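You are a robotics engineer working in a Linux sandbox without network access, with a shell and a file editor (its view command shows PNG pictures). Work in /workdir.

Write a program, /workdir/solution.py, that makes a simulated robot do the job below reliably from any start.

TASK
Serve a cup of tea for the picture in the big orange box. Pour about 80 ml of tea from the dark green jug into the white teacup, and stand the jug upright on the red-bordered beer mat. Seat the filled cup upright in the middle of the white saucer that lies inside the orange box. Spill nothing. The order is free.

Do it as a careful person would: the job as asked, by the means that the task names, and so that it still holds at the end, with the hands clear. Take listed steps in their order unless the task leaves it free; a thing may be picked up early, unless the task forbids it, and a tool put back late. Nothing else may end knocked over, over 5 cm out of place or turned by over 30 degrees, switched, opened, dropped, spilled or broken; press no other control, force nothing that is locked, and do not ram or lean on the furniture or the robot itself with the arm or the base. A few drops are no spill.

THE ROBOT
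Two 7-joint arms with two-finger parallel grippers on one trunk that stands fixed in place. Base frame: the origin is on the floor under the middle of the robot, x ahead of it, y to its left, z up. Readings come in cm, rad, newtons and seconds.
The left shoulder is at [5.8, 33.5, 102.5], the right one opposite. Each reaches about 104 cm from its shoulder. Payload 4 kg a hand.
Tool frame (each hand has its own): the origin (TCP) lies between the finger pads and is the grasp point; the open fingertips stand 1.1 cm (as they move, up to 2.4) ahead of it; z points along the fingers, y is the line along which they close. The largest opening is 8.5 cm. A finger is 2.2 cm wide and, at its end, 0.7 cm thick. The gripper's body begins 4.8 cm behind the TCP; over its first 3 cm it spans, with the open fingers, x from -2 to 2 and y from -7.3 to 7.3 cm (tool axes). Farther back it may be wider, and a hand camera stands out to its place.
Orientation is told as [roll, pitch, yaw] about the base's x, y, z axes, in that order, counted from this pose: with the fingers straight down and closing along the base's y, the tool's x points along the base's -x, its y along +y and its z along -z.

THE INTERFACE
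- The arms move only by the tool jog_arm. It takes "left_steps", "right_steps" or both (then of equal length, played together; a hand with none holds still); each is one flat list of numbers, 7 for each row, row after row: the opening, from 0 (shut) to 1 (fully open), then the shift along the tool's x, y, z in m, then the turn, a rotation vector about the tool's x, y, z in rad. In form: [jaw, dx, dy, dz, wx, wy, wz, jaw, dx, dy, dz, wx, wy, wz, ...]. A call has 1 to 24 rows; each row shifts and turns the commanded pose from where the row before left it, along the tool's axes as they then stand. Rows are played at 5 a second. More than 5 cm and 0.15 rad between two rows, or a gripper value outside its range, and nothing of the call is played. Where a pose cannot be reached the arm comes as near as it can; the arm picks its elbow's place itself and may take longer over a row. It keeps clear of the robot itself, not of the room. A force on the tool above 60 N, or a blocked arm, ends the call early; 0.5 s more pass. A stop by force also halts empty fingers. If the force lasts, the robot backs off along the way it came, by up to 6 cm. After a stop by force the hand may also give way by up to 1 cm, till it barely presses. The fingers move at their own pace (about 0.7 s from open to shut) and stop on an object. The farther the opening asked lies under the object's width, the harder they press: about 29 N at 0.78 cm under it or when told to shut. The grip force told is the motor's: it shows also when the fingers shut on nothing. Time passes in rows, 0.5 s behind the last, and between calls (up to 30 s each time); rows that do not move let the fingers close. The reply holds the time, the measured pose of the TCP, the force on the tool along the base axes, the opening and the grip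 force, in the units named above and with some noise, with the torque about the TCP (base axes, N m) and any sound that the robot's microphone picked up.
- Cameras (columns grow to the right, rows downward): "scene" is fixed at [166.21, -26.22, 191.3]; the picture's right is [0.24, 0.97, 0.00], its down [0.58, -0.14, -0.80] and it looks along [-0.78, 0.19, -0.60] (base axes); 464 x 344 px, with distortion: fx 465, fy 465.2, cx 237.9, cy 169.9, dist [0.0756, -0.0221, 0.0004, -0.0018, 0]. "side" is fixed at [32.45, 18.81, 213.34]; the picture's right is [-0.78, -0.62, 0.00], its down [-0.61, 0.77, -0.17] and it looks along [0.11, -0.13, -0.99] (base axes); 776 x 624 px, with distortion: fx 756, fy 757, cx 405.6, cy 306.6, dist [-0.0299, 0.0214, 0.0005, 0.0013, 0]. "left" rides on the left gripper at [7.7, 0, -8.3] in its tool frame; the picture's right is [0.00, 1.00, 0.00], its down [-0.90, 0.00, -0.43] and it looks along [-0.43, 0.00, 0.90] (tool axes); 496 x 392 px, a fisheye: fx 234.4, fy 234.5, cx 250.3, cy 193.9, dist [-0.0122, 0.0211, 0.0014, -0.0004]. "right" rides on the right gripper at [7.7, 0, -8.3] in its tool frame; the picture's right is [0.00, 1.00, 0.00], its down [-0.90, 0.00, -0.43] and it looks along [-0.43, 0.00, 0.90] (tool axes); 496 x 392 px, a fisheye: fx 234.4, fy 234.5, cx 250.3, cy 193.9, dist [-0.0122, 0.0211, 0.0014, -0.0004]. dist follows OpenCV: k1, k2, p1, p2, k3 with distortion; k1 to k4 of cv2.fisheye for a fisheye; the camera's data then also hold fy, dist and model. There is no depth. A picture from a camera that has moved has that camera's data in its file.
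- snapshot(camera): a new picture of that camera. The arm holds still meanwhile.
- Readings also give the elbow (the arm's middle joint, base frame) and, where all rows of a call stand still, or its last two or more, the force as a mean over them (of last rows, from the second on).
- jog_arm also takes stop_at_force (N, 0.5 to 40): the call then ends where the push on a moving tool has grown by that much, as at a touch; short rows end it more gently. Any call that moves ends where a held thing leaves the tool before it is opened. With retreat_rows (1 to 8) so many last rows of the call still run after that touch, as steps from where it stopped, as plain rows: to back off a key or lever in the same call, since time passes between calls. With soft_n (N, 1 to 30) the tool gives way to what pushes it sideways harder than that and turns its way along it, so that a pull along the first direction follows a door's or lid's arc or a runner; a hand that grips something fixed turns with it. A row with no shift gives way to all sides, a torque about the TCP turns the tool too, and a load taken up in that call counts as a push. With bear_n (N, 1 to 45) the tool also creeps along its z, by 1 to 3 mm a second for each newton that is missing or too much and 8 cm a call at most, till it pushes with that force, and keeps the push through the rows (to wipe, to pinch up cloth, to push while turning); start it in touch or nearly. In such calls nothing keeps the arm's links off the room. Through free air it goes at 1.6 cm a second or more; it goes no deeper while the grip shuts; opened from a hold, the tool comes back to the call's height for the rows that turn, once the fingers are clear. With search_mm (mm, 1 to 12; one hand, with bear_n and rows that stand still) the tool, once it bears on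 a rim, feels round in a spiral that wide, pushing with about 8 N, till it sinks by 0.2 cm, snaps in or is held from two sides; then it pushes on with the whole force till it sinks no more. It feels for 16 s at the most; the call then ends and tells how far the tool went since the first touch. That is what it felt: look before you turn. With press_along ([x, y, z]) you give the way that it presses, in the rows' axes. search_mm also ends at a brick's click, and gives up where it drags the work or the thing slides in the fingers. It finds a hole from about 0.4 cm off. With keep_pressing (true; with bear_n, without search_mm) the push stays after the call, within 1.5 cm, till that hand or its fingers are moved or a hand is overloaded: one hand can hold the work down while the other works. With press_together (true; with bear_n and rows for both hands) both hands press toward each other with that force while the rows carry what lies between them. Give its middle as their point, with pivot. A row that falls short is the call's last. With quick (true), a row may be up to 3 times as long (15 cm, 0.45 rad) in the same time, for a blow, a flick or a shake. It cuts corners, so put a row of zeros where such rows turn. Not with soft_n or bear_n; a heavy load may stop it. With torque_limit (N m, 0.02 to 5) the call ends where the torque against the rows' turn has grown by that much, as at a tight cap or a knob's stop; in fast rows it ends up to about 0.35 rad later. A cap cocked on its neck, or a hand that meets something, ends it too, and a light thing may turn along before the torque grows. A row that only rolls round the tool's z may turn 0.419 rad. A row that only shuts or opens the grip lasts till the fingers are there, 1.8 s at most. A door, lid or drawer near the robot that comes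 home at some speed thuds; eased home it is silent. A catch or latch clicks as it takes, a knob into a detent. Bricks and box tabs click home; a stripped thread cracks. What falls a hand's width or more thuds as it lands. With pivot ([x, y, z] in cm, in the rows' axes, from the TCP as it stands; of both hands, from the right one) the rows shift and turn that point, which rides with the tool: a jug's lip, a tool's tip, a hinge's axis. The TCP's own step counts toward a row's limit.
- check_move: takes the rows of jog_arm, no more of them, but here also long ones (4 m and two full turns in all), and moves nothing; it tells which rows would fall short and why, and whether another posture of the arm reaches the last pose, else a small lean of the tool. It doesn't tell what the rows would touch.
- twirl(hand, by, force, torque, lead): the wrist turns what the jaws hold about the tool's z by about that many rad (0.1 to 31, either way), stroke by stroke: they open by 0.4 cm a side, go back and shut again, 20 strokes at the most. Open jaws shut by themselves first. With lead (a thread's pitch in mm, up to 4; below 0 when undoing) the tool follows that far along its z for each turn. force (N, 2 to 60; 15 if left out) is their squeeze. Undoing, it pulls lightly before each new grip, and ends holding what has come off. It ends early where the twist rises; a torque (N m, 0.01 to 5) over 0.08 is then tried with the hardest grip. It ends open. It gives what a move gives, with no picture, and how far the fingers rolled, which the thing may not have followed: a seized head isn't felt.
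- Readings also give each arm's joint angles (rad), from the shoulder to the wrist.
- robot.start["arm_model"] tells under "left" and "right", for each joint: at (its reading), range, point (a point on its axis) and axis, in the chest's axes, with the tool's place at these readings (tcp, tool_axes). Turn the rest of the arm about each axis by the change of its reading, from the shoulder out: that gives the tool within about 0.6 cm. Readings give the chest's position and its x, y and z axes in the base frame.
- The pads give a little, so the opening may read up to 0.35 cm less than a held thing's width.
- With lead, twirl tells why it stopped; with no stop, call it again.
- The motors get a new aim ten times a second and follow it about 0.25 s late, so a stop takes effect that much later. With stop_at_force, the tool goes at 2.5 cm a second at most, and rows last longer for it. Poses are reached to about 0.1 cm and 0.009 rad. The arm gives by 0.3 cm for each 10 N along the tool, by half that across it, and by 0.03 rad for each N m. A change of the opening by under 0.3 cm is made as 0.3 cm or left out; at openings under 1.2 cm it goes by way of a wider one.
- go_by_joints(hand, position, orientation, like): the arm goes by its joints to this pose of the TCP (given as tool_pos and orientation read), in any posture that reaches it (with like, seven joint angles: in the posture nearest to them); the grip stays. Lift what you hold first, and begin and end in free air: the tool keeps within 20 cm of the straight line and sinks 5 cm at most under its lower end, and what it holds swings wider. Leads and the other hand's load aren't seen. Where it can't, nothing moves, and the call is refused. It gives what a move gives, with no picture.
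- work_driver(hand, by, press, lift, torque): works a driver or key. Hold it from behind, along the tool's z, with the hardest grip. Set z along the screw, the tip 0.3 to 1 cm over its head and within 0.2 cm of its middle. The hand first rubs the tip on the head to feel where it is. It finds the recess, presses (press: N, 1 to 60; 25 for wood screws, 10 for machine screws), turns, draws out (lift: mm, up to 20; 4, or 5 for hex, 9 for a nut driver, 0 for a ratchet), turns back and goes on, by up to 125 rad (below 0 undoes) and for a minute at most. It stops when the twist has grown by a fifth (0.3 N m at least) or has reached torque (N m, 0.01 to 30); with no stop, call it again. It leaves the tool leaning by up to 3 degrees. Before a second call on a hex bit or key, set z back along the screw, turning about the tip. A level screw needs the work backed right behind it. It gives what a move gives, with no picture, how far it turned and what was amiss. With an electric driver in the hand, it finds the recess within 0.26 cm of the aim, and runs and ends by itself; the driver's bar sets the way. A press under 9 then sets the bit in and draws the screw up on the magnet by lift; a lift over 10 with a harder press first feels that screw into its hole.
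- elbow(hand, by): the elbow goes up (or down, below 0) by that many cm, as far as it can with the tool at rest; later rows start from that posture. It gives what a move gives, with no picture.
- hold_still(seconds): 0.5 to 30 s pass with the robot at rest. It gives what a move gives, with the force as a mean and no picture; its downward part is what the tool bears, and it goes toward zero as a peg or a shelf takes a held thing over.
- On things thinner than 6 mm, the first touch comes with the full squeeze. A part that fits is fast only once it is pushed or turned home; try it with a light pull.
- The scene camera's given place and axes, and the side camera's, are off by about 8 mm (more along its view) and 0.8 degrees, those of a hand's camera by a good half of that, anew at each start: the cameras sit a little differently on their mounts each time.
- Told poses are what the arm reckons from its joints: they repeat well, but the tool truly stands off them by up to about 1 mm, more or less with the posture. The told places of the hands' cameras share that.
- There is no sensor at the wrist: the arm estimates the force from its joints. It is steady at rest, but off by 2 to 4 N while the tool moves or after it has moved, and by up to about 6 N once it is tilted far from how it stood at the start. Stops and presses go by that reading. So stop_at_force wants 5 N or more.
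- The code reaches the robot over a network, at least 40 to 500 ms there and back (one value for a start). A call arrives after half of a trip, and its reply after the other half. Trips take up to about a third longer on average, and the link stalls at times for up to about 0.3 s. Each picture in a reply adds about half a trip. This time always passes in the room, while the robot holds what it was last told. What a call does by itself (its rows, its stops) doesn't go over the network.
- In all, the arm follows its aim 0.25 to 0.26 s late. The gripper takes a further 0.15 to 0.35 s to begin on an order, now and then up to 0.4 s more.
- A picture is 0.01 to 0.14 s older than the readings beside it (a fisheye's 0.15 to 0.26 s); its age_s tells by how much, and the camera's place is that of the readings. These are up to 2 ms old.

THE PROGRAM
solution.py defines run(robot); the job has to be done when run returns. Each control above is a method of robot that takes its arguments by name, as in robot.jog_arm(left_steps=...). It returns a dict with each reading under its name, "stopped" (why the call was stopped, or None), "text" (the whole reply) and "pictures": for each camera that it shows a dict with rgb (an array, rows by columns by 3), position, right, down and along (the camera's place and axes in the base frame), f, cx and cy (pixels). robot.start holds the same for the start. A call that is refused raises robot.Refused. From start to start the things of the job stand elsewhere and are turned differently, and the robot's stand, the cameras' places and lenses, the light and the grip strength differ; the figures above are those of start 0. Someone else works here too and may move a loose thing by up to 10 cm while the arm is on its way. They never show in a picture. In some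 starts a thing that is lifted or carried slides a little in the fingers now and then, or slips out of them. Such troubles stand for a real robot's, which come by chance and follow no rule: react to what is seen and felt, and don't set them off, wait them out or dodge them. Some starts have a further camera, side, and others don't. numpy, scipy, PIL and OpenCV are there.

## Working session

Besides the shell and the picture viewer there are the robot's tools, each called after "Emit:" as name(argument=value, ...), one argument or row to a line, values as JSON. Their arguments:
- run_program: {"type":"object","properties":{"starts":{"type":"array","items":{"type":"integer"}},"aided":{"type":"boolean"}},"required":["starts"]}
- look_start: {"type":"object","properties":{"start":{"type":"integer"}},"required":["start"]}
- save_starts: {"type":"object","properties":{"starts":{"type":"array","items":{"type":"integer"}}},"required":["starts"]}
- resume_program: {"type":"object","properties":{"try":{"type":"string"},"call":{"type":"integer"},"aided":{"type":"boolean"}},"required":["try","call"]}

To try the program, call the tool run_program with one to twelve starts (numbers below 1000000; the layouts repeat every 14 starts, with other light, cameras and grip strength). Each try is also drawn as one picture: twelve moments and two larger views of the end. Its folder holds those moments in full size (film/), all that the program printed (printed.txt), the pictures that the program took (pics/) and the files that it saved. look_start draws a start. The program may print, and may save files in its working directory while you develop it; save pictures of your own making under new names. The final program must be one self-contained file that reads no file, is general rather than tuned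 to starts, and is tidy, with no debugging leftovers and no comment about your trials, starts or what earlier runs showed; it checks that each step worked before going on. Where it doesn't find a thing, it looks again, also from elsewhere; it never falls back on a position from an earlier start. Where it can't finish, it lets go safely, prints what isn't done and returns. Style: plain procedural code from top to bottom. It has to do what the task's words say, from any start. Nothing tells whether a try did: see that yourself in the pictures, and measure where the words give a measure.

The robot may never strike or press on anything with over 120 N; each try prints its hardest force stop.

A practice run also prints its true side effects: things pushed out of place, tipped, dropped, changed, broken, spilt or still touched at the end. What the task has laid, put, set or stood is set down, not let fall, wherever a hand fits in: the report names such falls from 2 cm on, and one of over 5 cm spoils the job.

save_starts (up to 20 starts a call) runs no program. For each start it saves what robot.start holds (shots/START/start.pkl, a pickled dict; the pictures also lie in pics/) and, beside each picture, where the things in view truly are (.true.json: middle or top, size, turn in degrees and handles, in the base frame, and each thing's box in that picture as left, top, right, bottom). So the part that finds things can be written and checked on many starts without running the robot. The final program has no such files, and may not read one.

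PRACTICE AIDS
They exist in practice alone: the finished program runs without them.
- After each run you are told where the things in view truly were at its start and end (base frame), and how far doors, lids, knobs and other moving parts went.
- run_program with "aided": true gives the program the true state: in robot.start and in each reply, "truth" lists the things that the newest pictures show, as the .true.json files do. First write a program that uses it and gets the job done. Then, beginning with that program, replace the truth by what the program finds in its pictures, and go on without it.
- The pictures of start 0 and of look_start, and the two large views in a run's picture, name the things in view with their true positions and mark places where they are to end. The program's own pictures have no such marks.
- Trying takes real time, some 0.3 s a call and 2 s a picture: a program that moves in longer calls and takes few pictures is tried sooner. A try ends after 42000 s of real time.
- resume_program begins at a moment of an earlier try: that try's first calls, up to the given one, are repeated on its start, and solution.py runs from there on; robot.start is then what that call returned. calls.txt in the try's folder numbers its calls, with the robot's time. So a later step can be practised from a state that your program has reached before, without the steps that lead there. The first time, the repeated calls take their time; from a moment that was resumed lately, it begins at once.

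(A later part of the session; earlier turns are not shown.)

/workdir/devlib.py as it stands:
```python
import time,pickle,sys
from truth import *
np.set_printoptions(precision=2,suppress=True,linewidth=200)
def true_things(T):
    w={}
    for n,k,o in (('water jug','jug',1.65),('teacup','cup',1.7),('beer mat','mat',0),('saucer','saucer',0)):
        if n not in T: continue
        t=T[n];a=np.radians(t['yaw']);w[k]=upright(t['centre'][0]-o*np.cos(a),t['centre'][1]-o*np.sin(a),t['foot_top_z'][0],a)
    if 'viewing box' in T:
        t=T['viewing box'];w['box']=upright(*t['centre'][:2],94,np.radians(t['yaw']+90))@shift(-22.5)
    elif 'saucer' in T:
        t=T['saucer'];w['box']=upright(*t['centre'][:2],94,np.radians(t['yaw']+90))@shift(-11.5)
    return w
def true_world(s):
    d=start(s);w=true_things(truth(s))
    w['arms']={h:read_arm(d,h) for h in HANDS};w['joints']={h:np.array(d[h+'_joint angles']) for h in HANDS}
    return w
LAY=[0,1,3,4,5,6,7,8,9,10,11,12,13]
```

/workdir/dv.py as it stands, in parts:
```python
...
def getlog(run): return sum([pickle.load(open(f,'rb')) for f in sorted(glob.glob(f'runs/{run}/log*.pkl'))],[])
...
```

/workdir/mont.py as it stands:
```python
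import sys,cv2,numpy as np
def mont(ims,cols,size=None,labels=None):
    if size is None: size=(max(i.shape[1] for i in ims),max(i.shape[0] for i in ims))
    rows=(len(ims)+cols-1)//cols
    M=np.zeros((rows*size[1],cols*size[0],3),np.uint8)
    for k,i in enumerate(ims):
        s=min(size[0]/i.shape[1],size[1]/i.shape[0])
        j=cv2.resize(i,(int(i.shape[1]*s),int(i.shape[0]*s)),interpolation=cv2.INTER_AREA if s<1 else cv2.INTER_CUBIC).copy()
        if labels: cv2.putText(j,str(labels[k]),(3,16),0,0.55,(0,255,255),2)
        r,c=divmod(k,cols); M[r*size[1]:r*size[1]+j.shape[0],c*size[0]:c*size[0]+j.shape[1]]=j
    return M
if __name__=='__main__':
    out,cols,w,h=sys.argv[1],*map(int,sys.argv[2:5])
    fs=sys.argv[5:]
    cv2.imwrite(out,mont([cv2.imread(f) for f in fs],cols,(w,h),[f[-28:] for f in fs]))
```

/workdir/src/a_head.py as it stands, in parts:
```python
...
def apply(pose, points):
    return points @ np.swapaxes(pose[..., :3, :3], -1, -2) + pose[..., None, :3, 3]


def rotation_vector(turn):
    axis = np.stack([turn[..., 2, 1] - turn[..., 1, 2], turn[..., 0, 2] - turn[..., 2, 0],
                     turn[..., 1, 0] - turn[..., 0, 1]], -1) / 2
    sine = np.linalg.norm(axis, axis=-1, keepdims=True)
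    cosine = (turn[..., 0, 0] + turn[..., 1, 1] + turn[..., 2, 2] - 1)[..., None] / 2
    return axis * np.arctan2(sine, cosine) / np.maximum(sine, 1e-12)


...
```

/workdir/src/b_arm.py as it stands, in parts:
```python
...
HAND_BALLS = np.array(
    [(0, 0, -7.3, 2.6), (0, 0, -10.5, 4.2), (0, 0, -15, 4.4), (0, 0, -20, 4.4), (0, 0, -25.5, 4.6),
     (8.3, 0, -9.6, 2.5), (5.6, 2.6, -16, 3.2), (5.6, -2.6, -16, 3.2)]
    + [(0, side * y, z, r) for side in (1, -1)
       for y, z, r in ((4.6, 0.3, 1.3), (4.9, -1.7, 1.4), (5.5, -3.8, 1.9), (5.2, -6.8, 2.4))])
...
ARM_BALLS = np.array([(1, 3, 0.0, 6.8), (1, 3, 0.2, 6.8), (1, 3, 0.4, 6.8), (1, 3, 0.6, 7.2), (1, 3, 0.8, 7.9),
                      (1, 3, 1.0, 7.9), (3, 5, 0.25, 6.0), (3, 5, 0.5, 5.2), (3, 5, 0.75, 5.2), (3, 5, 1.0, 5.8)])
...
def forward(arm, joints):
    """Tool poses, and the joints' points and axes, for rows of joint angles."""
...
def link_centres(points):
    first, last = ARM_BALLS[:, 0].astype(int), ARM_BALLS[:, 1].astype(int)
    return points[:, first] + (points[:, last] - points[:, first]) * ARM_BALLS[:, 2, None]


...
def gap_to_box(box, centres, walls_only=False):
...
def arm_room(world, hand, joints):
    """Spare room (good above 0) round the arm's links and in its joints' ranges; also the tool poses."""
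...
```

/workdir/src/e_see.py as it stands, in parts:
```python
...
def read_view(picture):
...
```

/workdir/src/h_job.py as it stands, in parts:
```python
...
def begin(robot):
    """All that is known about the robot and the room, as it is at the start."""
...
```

View /workdir/runs/023_start249/film.png

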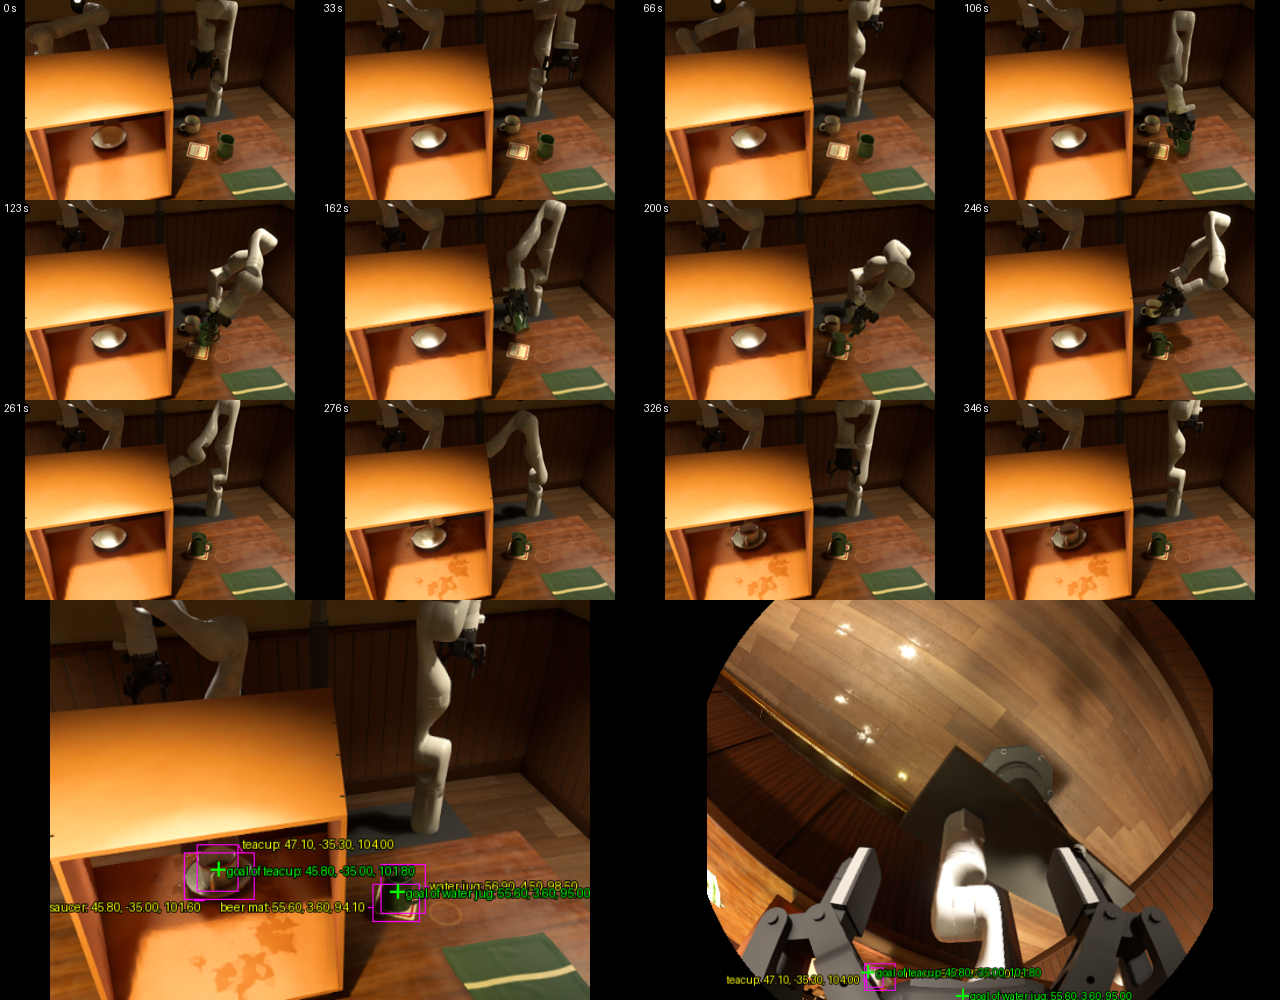

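```bash
cd /workdir && cat u1.py; OMP_NUM_THREADS=1 python u1.py 023_start249 160 190 cup | cut -c1-260; cat src/g_look.py
```

```text
# u1.py RUN a b thing: readings and the thing in the tool frame
exec(open('dv.py').read())
L=getlog(sys.argv[1]);a,b=int(sys.argv[2]),int(sys.argv[3]);nm={'cup':'teacup','jug':'water jug'}[sys.argv[4]];ims=[]
for i in range(a,b):
    n,tag,k,r,w=L[i];h=w['hand'];T={x['name']:x for x in r.get('truth') or []};o=''
    if h+'_width' in r: o='w %.2f g %.0f F %s z %.2f'%(r[h+'_width'],r[h+'_grasp_force'],np.array(r[h+'_contact_force']),r[h+'_tool_pos'][2])
    if nm in T:
        t=T[nm];P=true_things(T)[sys.argv[4]];tl=L[i+1][4]['tool'][h];G=np.linalg.inv(P)@tl
        o+=' | foot %.2f tilt %s tcp-in-thing %s head %.0f lean %.0f'%(P[2,3],t.get('tilt'),G[:3,3],np.degrees(np.arctan2(G[1,2],G[0,2])),np.degrees(np.arccos(-G[2,2])))
    print(i,tag[-22:],o,(r['stopped'] or '')[:50])
    if n=='snapshot' and k['camera']==h:
        im=np.ascontiguousarray(r['pictures'][h]['rgb'][...,::-1]);cv2.putText(im,str(i),(2,20),0,.6,(0,255,255),2);ims.append(im)
cv2.imwrite('my/a.png',mont(ims[:9],3))
160 d/check_box/fixed_view  
161 carry/look_round  
162 carry/swing w 8.00 g 25 F [ 3.3  2.2 -0.8] z 110.17 
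163 d/check_box/fixed_view  
164 carry/look_round  
165 carry/swing w 8.00 g 24 F [ 2.   3.3 -1.5] z 110.54 
166 d/check_box/fixed_view  
167 carry/look_round  
168 carry/swing w 8.00 g 25 F [1.6 1.8 0. ] z 110.57 
169 d/check_box/fixed_view  
170 carry/look_round  
171 carry/swing w 8.00 g 25 F [ 0.7  1.7 -3.5] z 110.72 
172 d/check_box/fixed_view  
173 carry/look_round  
174 carry/swing w 8.00 g 25 F [ 1.1  1.  -0.2] z 110.95 
175 d/check_box/fixed_view  
176 carry/look_round  
177 carry w 8.00 g 25 F [0.9 2.2 0.1] z 108.79 
178 d/check_box/fixed_view  
179 carry/look_round  
180 carry w 8.00 g 25 F [ 0.5  0.5 -2.2] z 108.61 
181 d/check_box/fixed_view  
182 carry/look_round  
183 put w 8.00 g 24 F [1.1 1.8 0.6] z 106.37 
184 t/set_down/still_holds w 8.00 g 25 F [1.  1.8 0.5] z 106.42 
185 put/set_down w 8.00 g 25 F [1.6 2.1 2.1] z 105.29 stopped in row 17 (left hand): the force on the to
186 put/set_down/set_jaw w 8.53 g 0 F [1.8 1.7 0.8] z 105.29 
187 put w 8.53 g 0 F [-0.4  0.9  2. ] z 110.63 
188 put  
189 y/look_at/travel/swing w 8.53 g 0 F [1.4 1.  1.4] z 109.46 
# ---------------------------------------------------------------- looking

THINGS = ("jug", "cup", "mat", "saucer")
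# Each thing's rim: its radius, its height, and how steeply (the sine) a view must come down on it to be of use.
RIMS = {"jug": (JUG_RADIUS, JUG_HEIGHT, 0.6), "cup": (CUP_RADIUS, CUP_HEIGHT, 0.5),
        "mat": (MAT_SIDE / 2, MAT_HEIGHT, 0.45), "saucer": (SAUCER_RADIUS, SAUCER_HEIGHT, 0.45)}
# Where to look, in the box's frame: beside the box, and inside it.
COUNTER_SPOTS = np.array([(18, 56, 0), (30, 48, 0), (10, 70, 0), (32, 70, 0), (6, 44, 0), (18, -56, 0), (18, 56, 0)])
BOX_SPOTS = np.array([(11, 0, 0), (14, 6, 0), (14, -6, 0), (22, 0, 0)]) + [0, 0, BOX_FLOOR]


def body_balls(world):
    """Balls that cover the whole robot."""
    return np.concatenate([rest_of_robot(world, hand) for hand in HANDS])


def fixed_view(robot, world, camera):
    """A new view from a fixed camera, with the robot itself hidden."""
    return hide(read_view(robot.snapshot(camera=camera)["pictures"][camera]), body_balls(world))


def locate_box(robot, world):
    """Find the box in all cameras' pictures, or else draw the hands back and look again; get the hands clear of it."""
    for _ in range(4):
        close = [hide(hand_view(robot, world, hand), body_balls(world)) for hand in HANDS]
        fixed = {camera: fixed_view(robot, world, camera) for camera in world["fixed_cameras"]}
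        box, score = find_box(close + list(fixed.values()))
        if score > 2.5:
            seen = settle(lambda poses: box_score([fixed["scene"]], poses, 1.0, 3.0),
                          box, [1.5, 1.5, 0, 0, 0, 0.02], 80)
            world.update(box=box, rough_box=box, box_views=close, watch=(fixed["scene"], seen))
            world["lost"].discard("box")
            for hand in HANDS:
                draw_back(robot, world, hand)
            return
        for hand in HANDS:
            glide(robot, world, hand, [shift(-3) @ world["tool"][hand]], step=0.5, stop_at_force=6)
    raise Trouble("the orange box is not to be found")


def check_box(robot, world):
    """The box stands loose. It has moved if its outline is no longer where the fixed camera saw it."""
    (first, box), now = world["watch"], fixed_view(robot, world, "scene")
    depth = np.minimum(first["depth"], now["depth"])
    before, after = (box_score([dict(view, depth=depth)], box[None], 1.0, 2.0)[0] for view in (first, now))
    if after < 0.6 * before - 0.1:
        world["lost"] |= {"box", "saucer"}
        raise Trouble("the box has been moved")


def hand_view(robot, world, hand):
    """A new view from the hand's camera, from where that truly sits."""
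    view = read_view(robot.snapshot(camera=hand)["pictures"][hand])
    return dict(view, eye=view["eye"] @ np.linalg.inv(world["seat"][hand]) @ world["true_seat"][hand])


def doubt_of(view, name, places):
    """How poorly the view tells about the thing at these places: the farther and the flatter, the worse."""
    _, height, steep = RIMS[name]
    offset = view["eye"][:3, 3] - places[..., :3, 3] - [0, 0, height]
    distance = np.linalg.norm(offset, axis=-1)
    return np.where(offset[..., 2] > steep * distance, distance ** 2 / np.maximum(offset[..., 2], 1), np.inf)


def in_sight(world, view, name, places, doubt):
    """At which of these places the view would show the thing with less than that doubt, and not behind the box."""
    points = places[:, :3, 3] + [0, 0, 2]
    return (doubt_of(view, name, places) < doubt) & (line_of_sight(world, view["eye"][:3, 3], points) > 0.8)


def plain_to_see(world, view, name):
    """Whether the view would show all of the thing well if it still stood where it did."""
    outline = world[name] @ shift(*ring(RIMS[name][0], 0.0, 8)[0].T)
    seen = agreement(view, body_cues(name, 0.35), world[name][None])[1]
    return seen.min() > 0.9 and in_sight(world, view, name, outline, 55).all()


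def search_areas(world, name, gone):
    """Where the thing may stand (where it stood, round there, if lost anywhere) and how sure a find there must be."""
    if name in world:
        for half, sure in ((0.61, 0.8 * SURE[name]), (13, SURE[name] + 0.1 * (not gone))):
            yield places_round(world[name], (-half, half), (-half, half), world[name][2, 3]), sure
    if name in world["lost"] and name != "saucer":
        yield places_round(world["box"], (-4, 52), (-96, 96), COUNTER_Z), SURE[name] + 0.02
    if name in world["lost"] and name in ("cup", "saucer"):
        z = COUNTER_Z + BOX_FLOOR + SAUCER_WELL * (name == "cup")
        yield places_round(world["box"], (3, 36), (-20, 20), z), SURE[name]


def note_thing(world, view, name):
    """Bring a thing's pose up to date from a view; if it should be plain to see and isn't, it counts as lost."""
    lost = name in world["lost"]
    gone, pose, margin = lost or plain_to_see(world, view, name), None, 0.0
    for places, sure in search_areas(world, name, gone):
        places = places[in_sight(world, view, name, places, 80 if lost else 60)]
        if len(places) and margin < 0.15:
            found, score = find(view, name, places)
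            if score - sure > margin and doubt_of(view, name, found) < 85:
                pose, margin = found, score - sure
    if pose is None:
        world["lost"] |= {name} if gone else set()
        return
    doubt = doubt_of(view, name, pose)
    moved = name not in world or apart(pose, world[name]) > 0.6 + doubt / 25
    if moved or doubt < world["doubt"][name] + 10:
        world["doubt"][name] = doubt
    else:
        pose = world[name]
    if name in HANDLES:
        earlier = 0.0 if name not in world else votes_for(world[name]) / 10 if moved else world["votes"][name]
        world["votes"][name] = votes = earlier + handle_votes(view, name, pose)
        pose = upright(*pose[:3, 3], TURNS[votes.argmax()])
    world[name] = pose
    world["lost"].discard(name)


def note_things(world, view):
    """Look for all things but the held one. The robot and what it holds hide them; jug and cup hide the mat."""
    held = world["held"] and world["held"]["thing"]
    balls = [body_balls(world)] + [placed(BALLS[held], held_pose(world)) for _ in BALLS.keys() & {held}]
    for name in THINGS:
        if name == "mat":
            balls += [placed(BALLS[tall], world[tall]) for tall in BALLS.keys() - world["lost"] - {held}]
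        if name != held:
            note_thing(world, hide(view, np.concatenate(balls)), name)


def look(robot, world, hand):
    view = hand_view(robot, world, hand)
    if world["held"]:
        check_grip(world, view)
    note_things(world, view)
    return view


def look_round(robot, world, hand):
    """Look at the things and at the box. A view from the empty hand also helps to place the box."""
    check_box(robot, world)
    view = look(robot, world, hand)
    if not world["held"]:
        world["box_views"].append(hide(view, body_balls(world)))
        world["box"] = fit_box(world["box_views"], world["box"], world["rough_box"])
    return view


def held_pose(world):
    return world["tool"][world["held"]["hand"]] @ np.linalg.inv(world["held"]["grasp"])


def check_grip(world, view):
    """Allow for a small slide of the held thing. The cup's is seen; the jug tapers, so the opening tells of it."""
    held = world["held"]
    pose, score = fit_rim(view, held["thing"], held_pose(world))
    offset = (np.linalg.inv(held_pose(world)) @ pose)[:3, 3]
    narrowed = held["width"] - world["width"][held["hand"]]
    if held["thing"] == "jug":
        slide = np.array([0, 0, min(held["slid"] - narrowed / JUG_TAPER, 0)])
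        amiss = abs(narrowed) > 0.2 or (score > 0.28 and np.linalg.norm(offset[:2]) > 1.2)
    else:
        slide = offset - held.setdefault("offset", offset)
        amiss = abs(narrowed) > 0.6 or score < 0.25
    if amiss:
        raise Trouble(f"the {held['thing']} has slid in the fingers")
    if np.linalg.norm(slide) > 0.35:
        held["grasp"] = shift(*-slide) @ held["grasp"]
        held["slid"] += np.linalg.norm(slide)


def look_at(robot, world, target):
    """Bring a hand's camera to where it sees the target well, each time from another side; returns the view, if any."""
    inside = target[2] > COUNTER_Z + 3
    leans, distance = ((52, 40, 64), 22) if inside else ((12, 27, 42), 32)
    options = []
    for hand in HANDS:
        joints, scores = plan_vantage(left_to(world, hand), hand, target, leans, distance)
        options += [(score + CHANCE.uniform(0, 1) + (hand == world["hand"]), hand, posture)
                    for posture, score in zip(joints, scores)]
    if not options:
        return None
    _, hand, posture = max(options, key=lambda option: option[0])
    take_turn(robot, world, hand)
    travel(robot, world, hand, posture)
    return look_round(robot, world, hand)


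def take_turn(robot, world, hand):
    """Get the other arm out of this one's way."""
    world["hand"] = hand
    park(robot, world, other(hand))


def survey(robot, world):
    """Look for whatever is lost: where it was last seen, then from place to place."""
    for name in THINGS:
        targets = list(apply(world["box"], BOX_SPOTS if name == "saucer" else COUNTER_SPOTS))
        for target in [world[name][:3, 3]] + targets if name in world else targets:
            if name in world["lost"]:
                look_at(robot, world, target)
    if world["lost"]:
        raise Trouble("not to be found: " + ", ".join(sorted(world["lost"])))


def look_back(robot, world):
    """A last look at the jug, round whose foot the mat has to show."""
    view = look_at(robot, world, world["jug"][:3, 3])
    if view:
        view, cues = hide(view, np.r_[body_balls(world), placed(BALLS["jug"], world["jug"])]), body_cues("mat", 0.2)
        pose = settle(lambda poses: rated(view, cues, poses), world["mat"], [0.25, 0.25, 0, 0, 0, 0.03], 100)
        score, seen = np.mean(agreement(view, cues, pose[None]), (1, 2))
        if score < 0.42 * min(2 * seen, 1):
            world["lost"].add("mat")
```

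View /workdir/my/a.png

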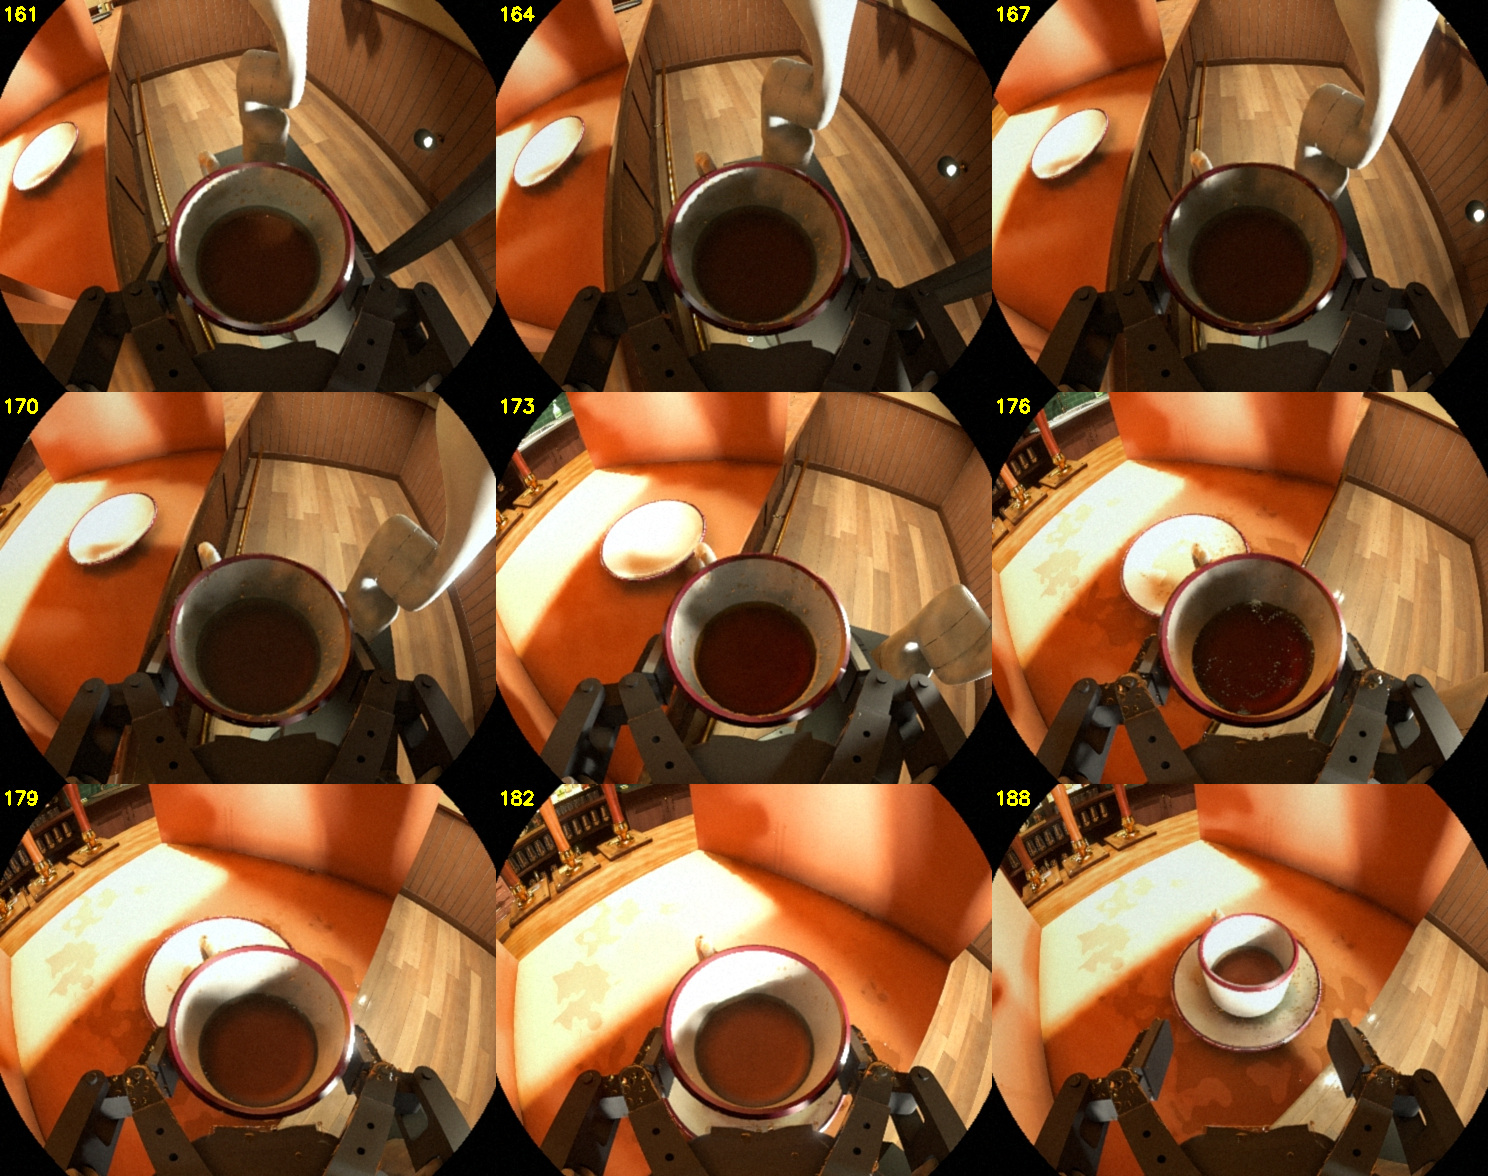

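```bash
cd /workdir && cat u3.py; cat > z1.py <<'E'
# z1.py RUN a b: swings in detail
exec(open('dv.py').read())
L=getlog(sys.argv[1]);a,b=int(sys.argv[2]),int(sys.argv[3]);w0=begin(type('R',(),{'start':L[0][3]}))
t=0
for i in range(0,b):
    n,tag,k,r,w=L[i];h=w['hand'] if w else None
    if i>=a and n=='go_by_joints':
        h=k['hand'];q0=w['joints'][h];q1=np.array(r[h+'_joint angles']);like=np.array(k['like'])
        print(i,'t %.1f'%r['time_s'],'from',q0,'\n     like',like,'\n     got ',q1,'pos',np.array(k['position']),np.array(r[h+'_tool_pos']),'elbow',r[h+'_elbow'],r['stopped'])
        if len(sys.argv)>4: print(r['text'])
E
OMP_NUM_THREADS=1 python z1.py 023_start249 150 178; OMP_NUM_THREADS=1 python z1.py 023_start249 171 175 t | cut -c1-300; sed -n 150,180p runs/023_start249/calls.txt | cut -c1-200
```

```text
exec(open('dv.py').read())
n_=0
for run in sys.argv[1:]:
    L=getlog(run);arms={h:read_arm(L[0][3],h) for h in HANDS}
    for i,(n,tag,k,r,w) in enumerate(L[:-1]):
        if 'heard' in r['text']: print(run,i,tag,{a:b for a,b in r.items() if not a.startswith(('left','right','chest','text','truth','pictures'))})
        if n=='go_by_joints':
            h=k['hand'];n_+=1;q=np.array(r[h+'_joint angles']);e=np.linalg.norm(forward(arms[h],np.array(k['like'])[None])[1][0,3]-r[h+'_elbow'])
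            if e>2.5: print(run[4:],i,tag[:20],h,'miss %.1f'%e,'from',w['joints'][h],'\n      like',np.array(k['like']),'got',q)
print(n_, arms['left']['low'],arms['left']['high'],arms['right']['low'],arms['right']['high'])
153 t 248.5 from [-0.43  0.48 -0.68  1.72  2.38 -1.26 -1.16] 
     like [-0.4   0.34 -0.76  1.87  2.34 -1.3  -1.1 ] 
     got  [-0.4   0.33 -0.75  1.87  2.33 -1.31 -1.1 ] pos [ 30.12   2.87 110.02] [ 30.08   2.85 110.04] elbow [18.11, 38.79, 142.4] None
156 t 251.1 from [-0.4   0.33 -0.75  1.87  2.33 -1.31 -1.1 ] 
     like [-0.3   0.21 -0.73  1.96  2.23 -1.3  -1.1 ] 
     got  [-0.27  0.21 -0.69  1.95  2.22 -1.31 -1.1 ] pos [ 24.4   -0.42 111.27] [ 24.39  -0.44 111.27] elbow [13.81, 35.8, 143.7] None
159 t 254.1 from [-0.27  0.21 -0.69  1.95  2.22 -1.31 -1.1 ] 
     like [-0.16  0.13 -0.7   2.04  2.09 -1.16 -1.14] 
     got  [-0.19  0.13 -0.74  2.04  2.1  -1.15 -1.14] pos [ 21.74  -4.63 111.01] [ 21.67  -4.67 110.99] elbow [10.99, 34.68, 144.2] None
162 t 257.1 from [-0.19  0.13 -0.74  2.04  2.1  -1.15 -1.14] 
     like [ 0.03  0.07 -0.67  2.12  1.91 -0.92 -1.19] 
     got  [ 0.03  0.07 -0.67  2.12  1.92 -0.93 -1.2 ] pos [ 20.27  -9.26 110.14] [ 20.31  -9.28 110.17] elbow [8.82, 33.59, 144.5] None
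165 t 260.8 from [ 0.03  0.07 -0.67  2.12  1.92 -0.93 -1.2 ] 
     like [ 0.25  0.03 -0.65  2.14  1.74 -0.61 -1.31] 
     got  [ 0.16  0.04 -0.75  2.14  1.75 -0.6  -1.31] pos [ 20.26 -13.85 110.57] [ 20.2  -13.85 110.54] elbow [7.1, 33.49, 144.49] None
168 t 264.5 from [ 0.16  0.04 -0.75  2.14  1.75 -0.6  -1.31] 
     like [ 0.49  0.08 -0.61  2.1   1.59 -0.26 -1.37] 
     got  [ 0.47  0.08 -0.64  2.09  1.59 -0.26 -1.37] pos [ 22.87 -17.82 110.59] [ 22.82 -17.87 110.57] elbow [9.1, 32.2, 144.42] None
171 t 267.9 from [ 0.47  0.08 -0.64  2.09  1.59 -0.26 -1.37] 
     like [ 0.73  0.18 -0.51  1.97  1.49  0.03 -1.41] 
     got  [ 0.75  0.18 -0.48  1.97  1.48  0.03 -1.4 ] pos [ 27.53 -22.07 111.06] [ 27.37 -22.06 110.72] elbow [11.78, 28.38, 143.91] None
174 t 271.7 from [ 0.75  0.18 -0.48  1.97  1.48  0.03 -1.4 ] 
     like [ 0.9   0.32 -0.39  1.77  1.4   0.25 -1.4 ] 
     got  [ 0.91  0.32 -0.38  1.78  1.41  0.24 -1.42] pos [ 33.2  -26.92 111.08] [ 33.09 -26.88 110.95] elbow [14.5, 23.0, 142.5] None
171 t 267.9 from [ 0.47  0.08 -0.64  2.09  1.59 -0.26 -1.37] 
     like [ 0.73  0.18 -0.51  1.97  1.49  0.03 -1.41] 
     got  [ 0.75  0.18 -0.48  1.97  1.48  0.03 -1.4 ] pos [ 27.53 -22.07 111.06] [ 27.37 -22.06 110.72] elbow [11.78, 28.38, 143.91] None
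time_s: 267.9
left_tool_pos: [27.37, -22.06, 110.72]
left_orientation: [0.002, 1.007, 1.902]
left_contact_force: [0.7, 1.7, -3.5]
left_ft_torque: [-0.05, 0.19, 0.1]
left_width: 8.0
left_grasp_force: 24.9
left_joint angles: [0.75, 0.183, -0.48, 1.969, 1.475, 0.03, -1.396]
left_elbow: [11.78, 28.38, 143.91]
right_tool_pos: [-12.84, -47.25, 119.7]
right_orientation: [-0.004, 0.042, 0.641]
right_contact_force: [0.9, 2.6, 2.1]
right_ft_torque: [-0.29, -0.11, 0.13]
right_width: 8.53
right_grasp_force: 0.0
right_joint angles: [-2.4, -0.202, 0.075, 1.552, 0.012, 1.751, -0.026]
right_elbow: [11.79, -26.88, 143.71]
chest position: [0.0, -0.03, 102.49]
chest axes: [[1.0, 0.0, 0.0], [0.0, 1.0, 0.0001], [0.0, -0.0001, 1.0]]
174 t 271.7 from [ 0.75  0.18 -0.48  1.97  1.48  0.03 -1.4 ] 
     like [ 0.9   0.32 -0.39  1.77  1.4   0.25 -1.4 ] 
     got  [ 0.91  0.32 -0.38  1.78  1.41  0.24 -1.42] pos [ 33.2  -26.92 111.08] [ 33.09 -26.88 110.95] elbow [14.5, 23.0, 142.5] None
time_s: 271.7
left_tool_pos: [33.09, -26.88, 110.95]
left_orientation: [0.002, 1.012, 2.084]
left_contact_force: [1.1, 1.0, -0.2]
left_ft_torque: [0.22, 0.4, -0.02]
left_width: 8.0
left_grasp_force: 24.9
left_joint angles: [0.913, 0.323, -0.377, 1.777, 1.407, 0.244, -1.415]
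left_elbow: [14.5, 23.0, 142.5]
right_tool_pos: [-12.84, -47.25, 119.7]
right_orientation: [-0.004, 0.042, 0.641]
right_contact_force: [-1.7, 1.4, 0.8]
right_ft_torque: [-0.04, -0.23, -0.1]
right_width: 8.53
right_grasp_force: 0.0
right_joint angles: [-2.4, -0.202, 0.075, 1.55, 0.012, 1.751, -0.026]
right_elbow: [11.79, -26.88, 143.71]
chest position: [0.0, -0.02, 102.49]
chest axes: [[1.0, 0.0, 0.0], [0.0, 1.0, 0.0], [0.0, 0.0, 1.0]]
150 245.7 s jog_arm
151 245.8 s snapshot
152 246.0 s snapshot
153 248.5 s go_by_joints
154 248.6 s snapshot
155 248.8 s snapshot
156 251.1 s go_by_joints
157 251.2 s snapshot
158 251.4 s snapshot
159 254.1 s go_by_joints
160 254.2 s snapshot
161 254.4 s snapshot
162 257.1 s go_by_joints
163 257.3 s snapshot
164 257.5 s snapshot
165 260.8 s go_by_joints
166 261.0 s snapshot
167 261.1 s snapshot
168 264.5 s go_by_joints
169 264.6 s snapshot
170 264.8 s snapshot
171 267.9 s go_by_joints
172 268.1 s snapshot
173 268.3 s snapshot
174 271.7 s go_by_joints
175 271.8 s snapshot
176 272.0 s snapshot
177 275.8 s jog_arm
178 275.9 s snapshot
179 276.1 s snapshot
180 279.3 s jog_arm
```

```bash
cd /workdir && cat src/b_arm.py; cat > z2.py <<'E'
# z2.py RUN a b: tool drift between the move's reply and the next snapshot; gap of the arm to the box
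exec(open('dv.py').read())
L=getlog(sys.argv[1]);a,b=int(sys.argv[2]),int(sys.argv[3]);w0=begin(type('R',(),{'start':L[0][3]}))
for i in range(a,b):
    n,tag,k,r,w=L[i];h=w['hand']
    if n=='snapshot' and k['camera']==h:
        v=read_view(r['pictures'][h]);T=v['eye']@np.linalg.inv(w0['seat'][h]);d=np.linalg.inv(w['tool'][h])@T
        W=dict(w,arms=w0['arms']);tl,pts,_=forward(w0['arms'][h],w['joints'][h][None])
        c=link_centres(pts)[0];g=gap_to_box(w['box'],c)
        hb=gap_to_box(w['box'],apply(tl[0],HAND_BALLS[:,:3]))-HAND_BALLS[:,3]
        print(i,tag[:12],'drift',(T-w['tool'][h])[:3,3],rotation_vector(d).round(3),'room %.1f'%arm_room(W,h,w['joints'][h][None])[0][0],'line gap %.1f ball %d r %.1f hand %.1f'%(g.min(),g.argmin(),ARM_BALLS[g.argmin(),3],hb.min()))
E
OMP_NUM_THREADS=1 python z2.py 023_start249 148 190
```

```text
# ---------------------------------------------------------------- the arms and the room

# Balls (x, y, z, radius) that cover the hand in its tool frame, and the things in theirs.
HAND_BALLS = np.array(
    [(0, 0, -7.3, 2.6), (0, 0, -10.5, 4.2), (0, 0, -15, 4.4), (0, 0, -20, 4.4), (0, 0, -25.5, 4.6),
     (8.3, 0, -9.6, 2.5), (5.6, 2.6, -16, 3.2), (5.6, -2.6, -16, 3.2)]
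    + [(0, side * y, z, r) for side in (1, -1)
       for y, z, r in ((4.6, 0.3, 1.3), (4.9, -1.7, 1.4), (5.5, -3.8, 1.9), (5.2, -6.8, 2.4))])
BALLS = {
    "jug": np.array([(0, 0, 2.6, 3.9), (0, 0, 5.0, 3.6), (0, 0, 7.2, 3.4), (-3.0, 0, 8.2, 1.0), (4.8, 0, 6.5, 2.0)]),
    "cup": np.array([(0, 0, 1.6, 4.3), (0, 0, 4.6, 4.4), (5.5, 0, 3.6, 2.1)]),
}
# Balls along the arm: from which joint to which, how far between them, radius.
ARM_BALLS = np.array([(1, 3, 0.0, 6.8), (1, 3, 0.2, 6.8), (1, 3, 0.4, 6.8), (1, 3, 0.6, 7.2), (1, 3, 0.8, 7.9),
                      (1, 3, 1.0, 7.9), (3, 5, 0.25, 6.0), (3, 5, 0.5, 5.2), (3, 5, 0.75, 5.2), (3, 5, 1.0, 5.8)])
# The trunk's post and head, in the chest's frame.
TRUNK_BALLS = np.array([(-8, 0, z, 5.0) for z in range(-10, 42, 8)] + [(-7, y, 46, 8.0) for y in (-4, 4)])


def placed(balls, pose):
    return np.c_[apply(pose, balls[:, :3]), balls[:, 3]]


def read_arm(start, hand):
    model = start["arm_model"][hand]
    chest = shift(*start["chest position"])
    chest[:3, :3] = np.transpose(start["chest axes"])
    points = apply(chest, np.array(model["point"]))
    axes = np.array(model["axis"]) @ chest[:3, :3].T
    axes /= np.linalg.norm(axes, axis=1, keepdims=True)
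    twists = np.zeros((7, 4, 4))
    for twist, axis, point in zip(twists, axes, points):
        twist[:3, :3] = np.cross(np.eye(3), axis)
        twist[:3, 3] = np.cross(point, axis)
    tool = shift(*model["tcp"])
    tool[:3, :3] = Rotation.from_matrix(np.transpose(model["tool_axes"])).as_matrix()
    low, high = np.transpose(model["range"])
    low[3] = 0.2  # a straight elbow is no place to work from
    return {"at": np.array(model["at"]), "low": low, "high": high, "points": points, "axes": axes,
            "twists": twists, "tool": chest @ tool, "trunk": placed(TRUNK_BALLS, chest)}


def forward(arm, joints):
    """Tool poses, and the joints' points and axes, for rows of joint angles."""
    frame = np.tile(np.eye(4), (len(joints), 1, 1))
    points, axes = np.empty((2, len(joints), 7, 3))
    for i, twist in enumerate(arm["twists"]):
        points[:, i] = frame[:, :3, :3] @ arm["points"][i] + frame[:, :3, 3]
        axes[:, i] = frame[:, :3, :3] @ arm["axes"][i]
        angle = (joints[:, i] - arm["at"][i])[:, None, None]
        frame = frame @ (np.eye(4) + np.sin(angle) * twist + (1 - np.cos(angle)) * (twist @ twist))
    return frame @ arm["tool"], points, axes


def joint_step(arm, joints, goal, damping=1e-4):
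    """The least change of the joints toward the goal poses, which is how the arm itself moves."""
    tool, points, axes = forward(arm, joints)
    error = np.c_[(goal[..., :3, 3] - tool[:, :3, 3]) / 100,
                  rotation_vector(goal[..., :3, :3] @ np.swapaxes(tool[:, :3, :3], 1, 2))]
    rates = np.concatenate([np.cross(axes, tool[:, None, :3, 3] - points) / 100, axes], 2)
    normal = np.swapaxes(rates, 1, 2) @ rates + damping * np.eye(6)
    return (rates @ np.linalg.solve(normal, error[..., None]))[..., 0]


def miss(tool, goal):
    turn = rotation_vector(goal[..., :3, :3] @ np.swapaxes(tool[..., :3, :3], -1, -2))
    return np.linalg.norm(goal[..., :3, 3] - tool[..., :3, 3], axis=-1) + 20 * np.linalg.norm(turn, axis=-1)


def postures(arm, goals, now, tries=12):
    """Postures that reach the goal poses: the goals' numbers and the joint angles."""
    which = np.repeat(np.arange(len(goals)), tries)
    offset = goals[which, :2, 3] - arm["points"][1, :2]
    scatter = np.resize([1, 1, 2.5], (len(which), 1)) * [0.4, 0.3, 0.7, 0.2, 0.8, 0.4, 1.2]
    joints = CHANCE.normal([0, 0.3, 0, 1.4, 0, 1.2, 0], scatter)
    joints[:, 0] += np.arctan2(offset[:, 1], offset[:, 0]) * np.sign(arm["axes"][0, 2])
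    joints[::tries] = now
    for damping in [1e-2] * 14 + [1e-4] * 10:
        joints = joints + np.clip(joint_step(arm, joints, goals[which], damping), -0.5, 0.5)
        joints = np.clip(wrap(joints), arm["low"] + 0.08, arm["high"] - 0.08)
    good = miss(forward(arm, joints)[0], goals[which]) < 0.1
    return which[good], joints[good]


def link_centres(points):
    first, last = ARM_BALLS[:, 0].astype(int), ARM_BALLS[:, 1].astype(int)
    return points[:, first] + (points[:, last] - points[:, first]) * ARM_BALLS[:, 2, None]


def gap_to_balls(balls, centres):
    square = (centres ** 2).sum(-1)[..., None] - 2 * centres @ balls[:, :3].T + (balls[:, :3] ** 2).sum(-1)
    return (np.sqrt(np.maximum(square, 0)) - balls[:, 3]).min(-1)


def gap_to_box(box, centres, walls_only=False):
    x, y, z = np.moveaxis(apply(np.linalg.inv(box), centres), -1, 0)
    y = np.abs(y) + np.clip(x / BOX_DEPTH, 0, 1) * (BOX_HALF - BOX_BACK_HALF)
    z = BOX_TOP / 2 if walls_only else z
    outside = np.hypot(np.maximum(y - BOX_HALF, 0), np.maximum(z - BOX_TOP, 0))
    inside = np.minimum(BOX_HALF - BOX_WALL - y, np.minimum(BOX_TOP - BOX_WALL - z, z - BOX_FLOOR + 1.5))
    return np.hypot(np.maximum(np.maximum(outside, inside), 0), np.maximum(np.maximum(-x, x - BOX_DEPTH), 0))


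def line_of_sight(world, eyes, points):
    """How far the lines from the eyes to the points keep off the box."""
    line = eyes[..., None, :] + (points - eyes)[..., None, :] * np.linspace(0, 1, 30)[:, None]
    return gap_to_box(world["box"], line).min(-1)


def gap_to_thing(name, pose, centres):
    radius, height, handle = {"jug": (JUG_RADIUS + 0.2, JUG_HEIGHT, 6.7), "cup": (CUP_RADIUS, CUP_HEIGHT, 7.4),
                              "saucer": (SAUCER_RADIUS, SAUCER_HEIGHT, 1.0)}[name]
    x, y, z = np.moveaxis(apply(np.linalg.inv(pose), centres), -1, 0)
    level = np.minimum(np.hypot(x, y) - radius, np.hypot(x - np.clip(x, 0, handle - 0.5), y) - 0.5)
    return np.hypot(np.maximum(level, 0), np.maximum(z - height, 0))


def rest_of_robot(world, hand):
    """Balls that cover the trunk, and the other arm if its posture is given."""
    trunk = world["arms"][hand]["trunk"]
    if other(hand) not in world["joints"]:
        return trunk
    tool, points, _ = forward(world["arms"][other(hand)], world["joints"][other(hand)][None])
    return np.r_[trunk, np.c_[link_centres(points)[0], ARM_BALLS[:, 3]], placed(HAND_BALLS, tool[0])]


def hand_room(world, tool, touching=None, held=None):
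    """Spare room (good above 0) round the hand, and round the thing `touching` if it is held at those poses."""
    centres, radii = apply(tool, HAND_BALLS[:, :3]), HAND_BALLS[:, 3]
    room = np.minimum(gap_to_box(world["box"], centres) - radii - 2.0, 4 * (centres[..., 2] - radii - COUNTER_Z - 0.6))
    others = [name for name in ("jug", "cup", "saucer") if name != touching and name in world]
    for name in others:
        room = np.minimum(room, 4 * (gap_to_thing(name, world[name], centres) - radii - 0.7))
    room = room.min(-1)
    if held is not None:
        centres, radii = apply(held, BALLS[touching][:, :3]), BALLS[touching][:, 3]
        room = np.minimum(room, 3 * (gap_to_box(world["box"], centres, True) - radii - 1.5).min(-1))
        for name in set(others) - {"saucer"}:
            gap = (gap_to_thing(name, world[name], centres) - radii).min(-1)
            gap += np.maximum(1 - apart(held, world[touching]) / 3, 0)  # it may be drawn out from a tight spot
            room = np.minimum(room, np.where(tilt_of(held) > 0.1, 20 * gap, 5 * (gap - 0.8)))
    return room


def arm_room(world, hand, joints):
    """Spare room (good above 0) round the arm's links and in its joints' ranges; also the tool poses."""
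    arm = world["arms"][hand]
    tool, points, _ = forward(arm, joints)
    links, radii = link_centres(points)[:, 1:], ARM_BALLS[1:, 3]
    room = np.minimum(gap_to_box(world["box"], links) - 2.5, links[..., 2] - COUNTER_Z - 4)
    for name in ("jug", "cup"):
        if name in world:
            room = np.minimum(room, gap_to_thing(name, world[name], links[:, 5:]).min(1, keepdims=True) - 2)
    loaded = np.r_[HAND_BALLS, [(0, 0, 0, 5.0)]]
    fingers = apply(tool, loaded[:, :3])
    robot = rest_of_robot(world, hand)
    room = (np.minimum(room, gap_to_balls(robot, links) - 4) - radii).min(1)
    room = np.minimum(room, (gap_to_balls(robot, fingers) - loaded[:, 3] - 3).min(1))
    for own in (points[:, 0], points[:, 1], (points[:, 1] + points[:, 2]) / 2, points[:, 2]):
        room = np.minimum(room, (np.linalg.norm(fingers - own[:, None], axis=2) - loaded[:, 3] - 8).min(1))
    return np.minimum(room, 20 * (np.minimum(joints - arm["low"], arm["high"] - joints).min(1) - 0.04)), tool


149 carry/look_r drift [0.04 0.01 0.01] [0. 0. 0.] room 4.6 line gap 40.6 ball 9 r 5.8 hand 12.0
152 carry/look_r drift [ 0.   -0.   -0.05] [ 0.  0. -0.] room 5.2 line gap 40.6 ball 9 r 5.8 hand 12.0
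155 carry/look_r drift [ 0.04 -0.    0.02] [-0.  0.  0.] room 5.7 line gap 34.2 ball 9 r 5.8 hand 5.8
158 carry/look_r drift [ 0.08 -0.02  0.03] [-0.  0.  0.] room 5.9 line gap 29.4 ball 9 r 5.8 hand 5.4
161 carry/look_r drift [ 0.06 -0.02  0.  ] [ 0. -0.  0.] room 6.0 line gap 25.8 ball 9 r 5.8 hand 5.1
164 carry/look_r drift [ 0.05 -0.    0.02] [ 0. -0.  0.] room 6.1 line gap 23.5 ball 9 r 5.8 hand 5.4
167 carry/look_r drift [0.08 0.02 0.03] [0. 0. 0.] room 6.1 line gap 22.5 ball 9 r 5.8 hand 6.3
170 carry/look_r drift [0.08 0.01 0.02] [0. 0. 0.] room 6.1 line gap 21.1 ball 9 r 5.8 hand 5.8
173 carry/look_r drift [0.29 0.01 0.45] [0.01 0.01 0.  ] room 5.7 line gap 18.2 ball 9 r 5.8 hand 5.6
176 carry/look_r drift [0.04 0.03 0.01] [0. 0. 0.] room 5.7 line gap 14.5 ball 9 r 5.8 hand 6.3
179 carry/look_r drift [0.04 0.02 0.  ] [ 0. -0.  0.] room 3.8 line gap 12.1 ball 9 r 5.8 hand 5.9
182 carry/look_r drift [-0.04  0.02  0.04] [ 0. -0.  0.] room 2.7 line gap 10.4 ball 8 r 5.2 hand 8.2
188 put drift [0.06 0.03 0.04] [0. 0. 0.] room 3.8 line gap 14.9 ball 9 r 5.8 hand 7.7
```

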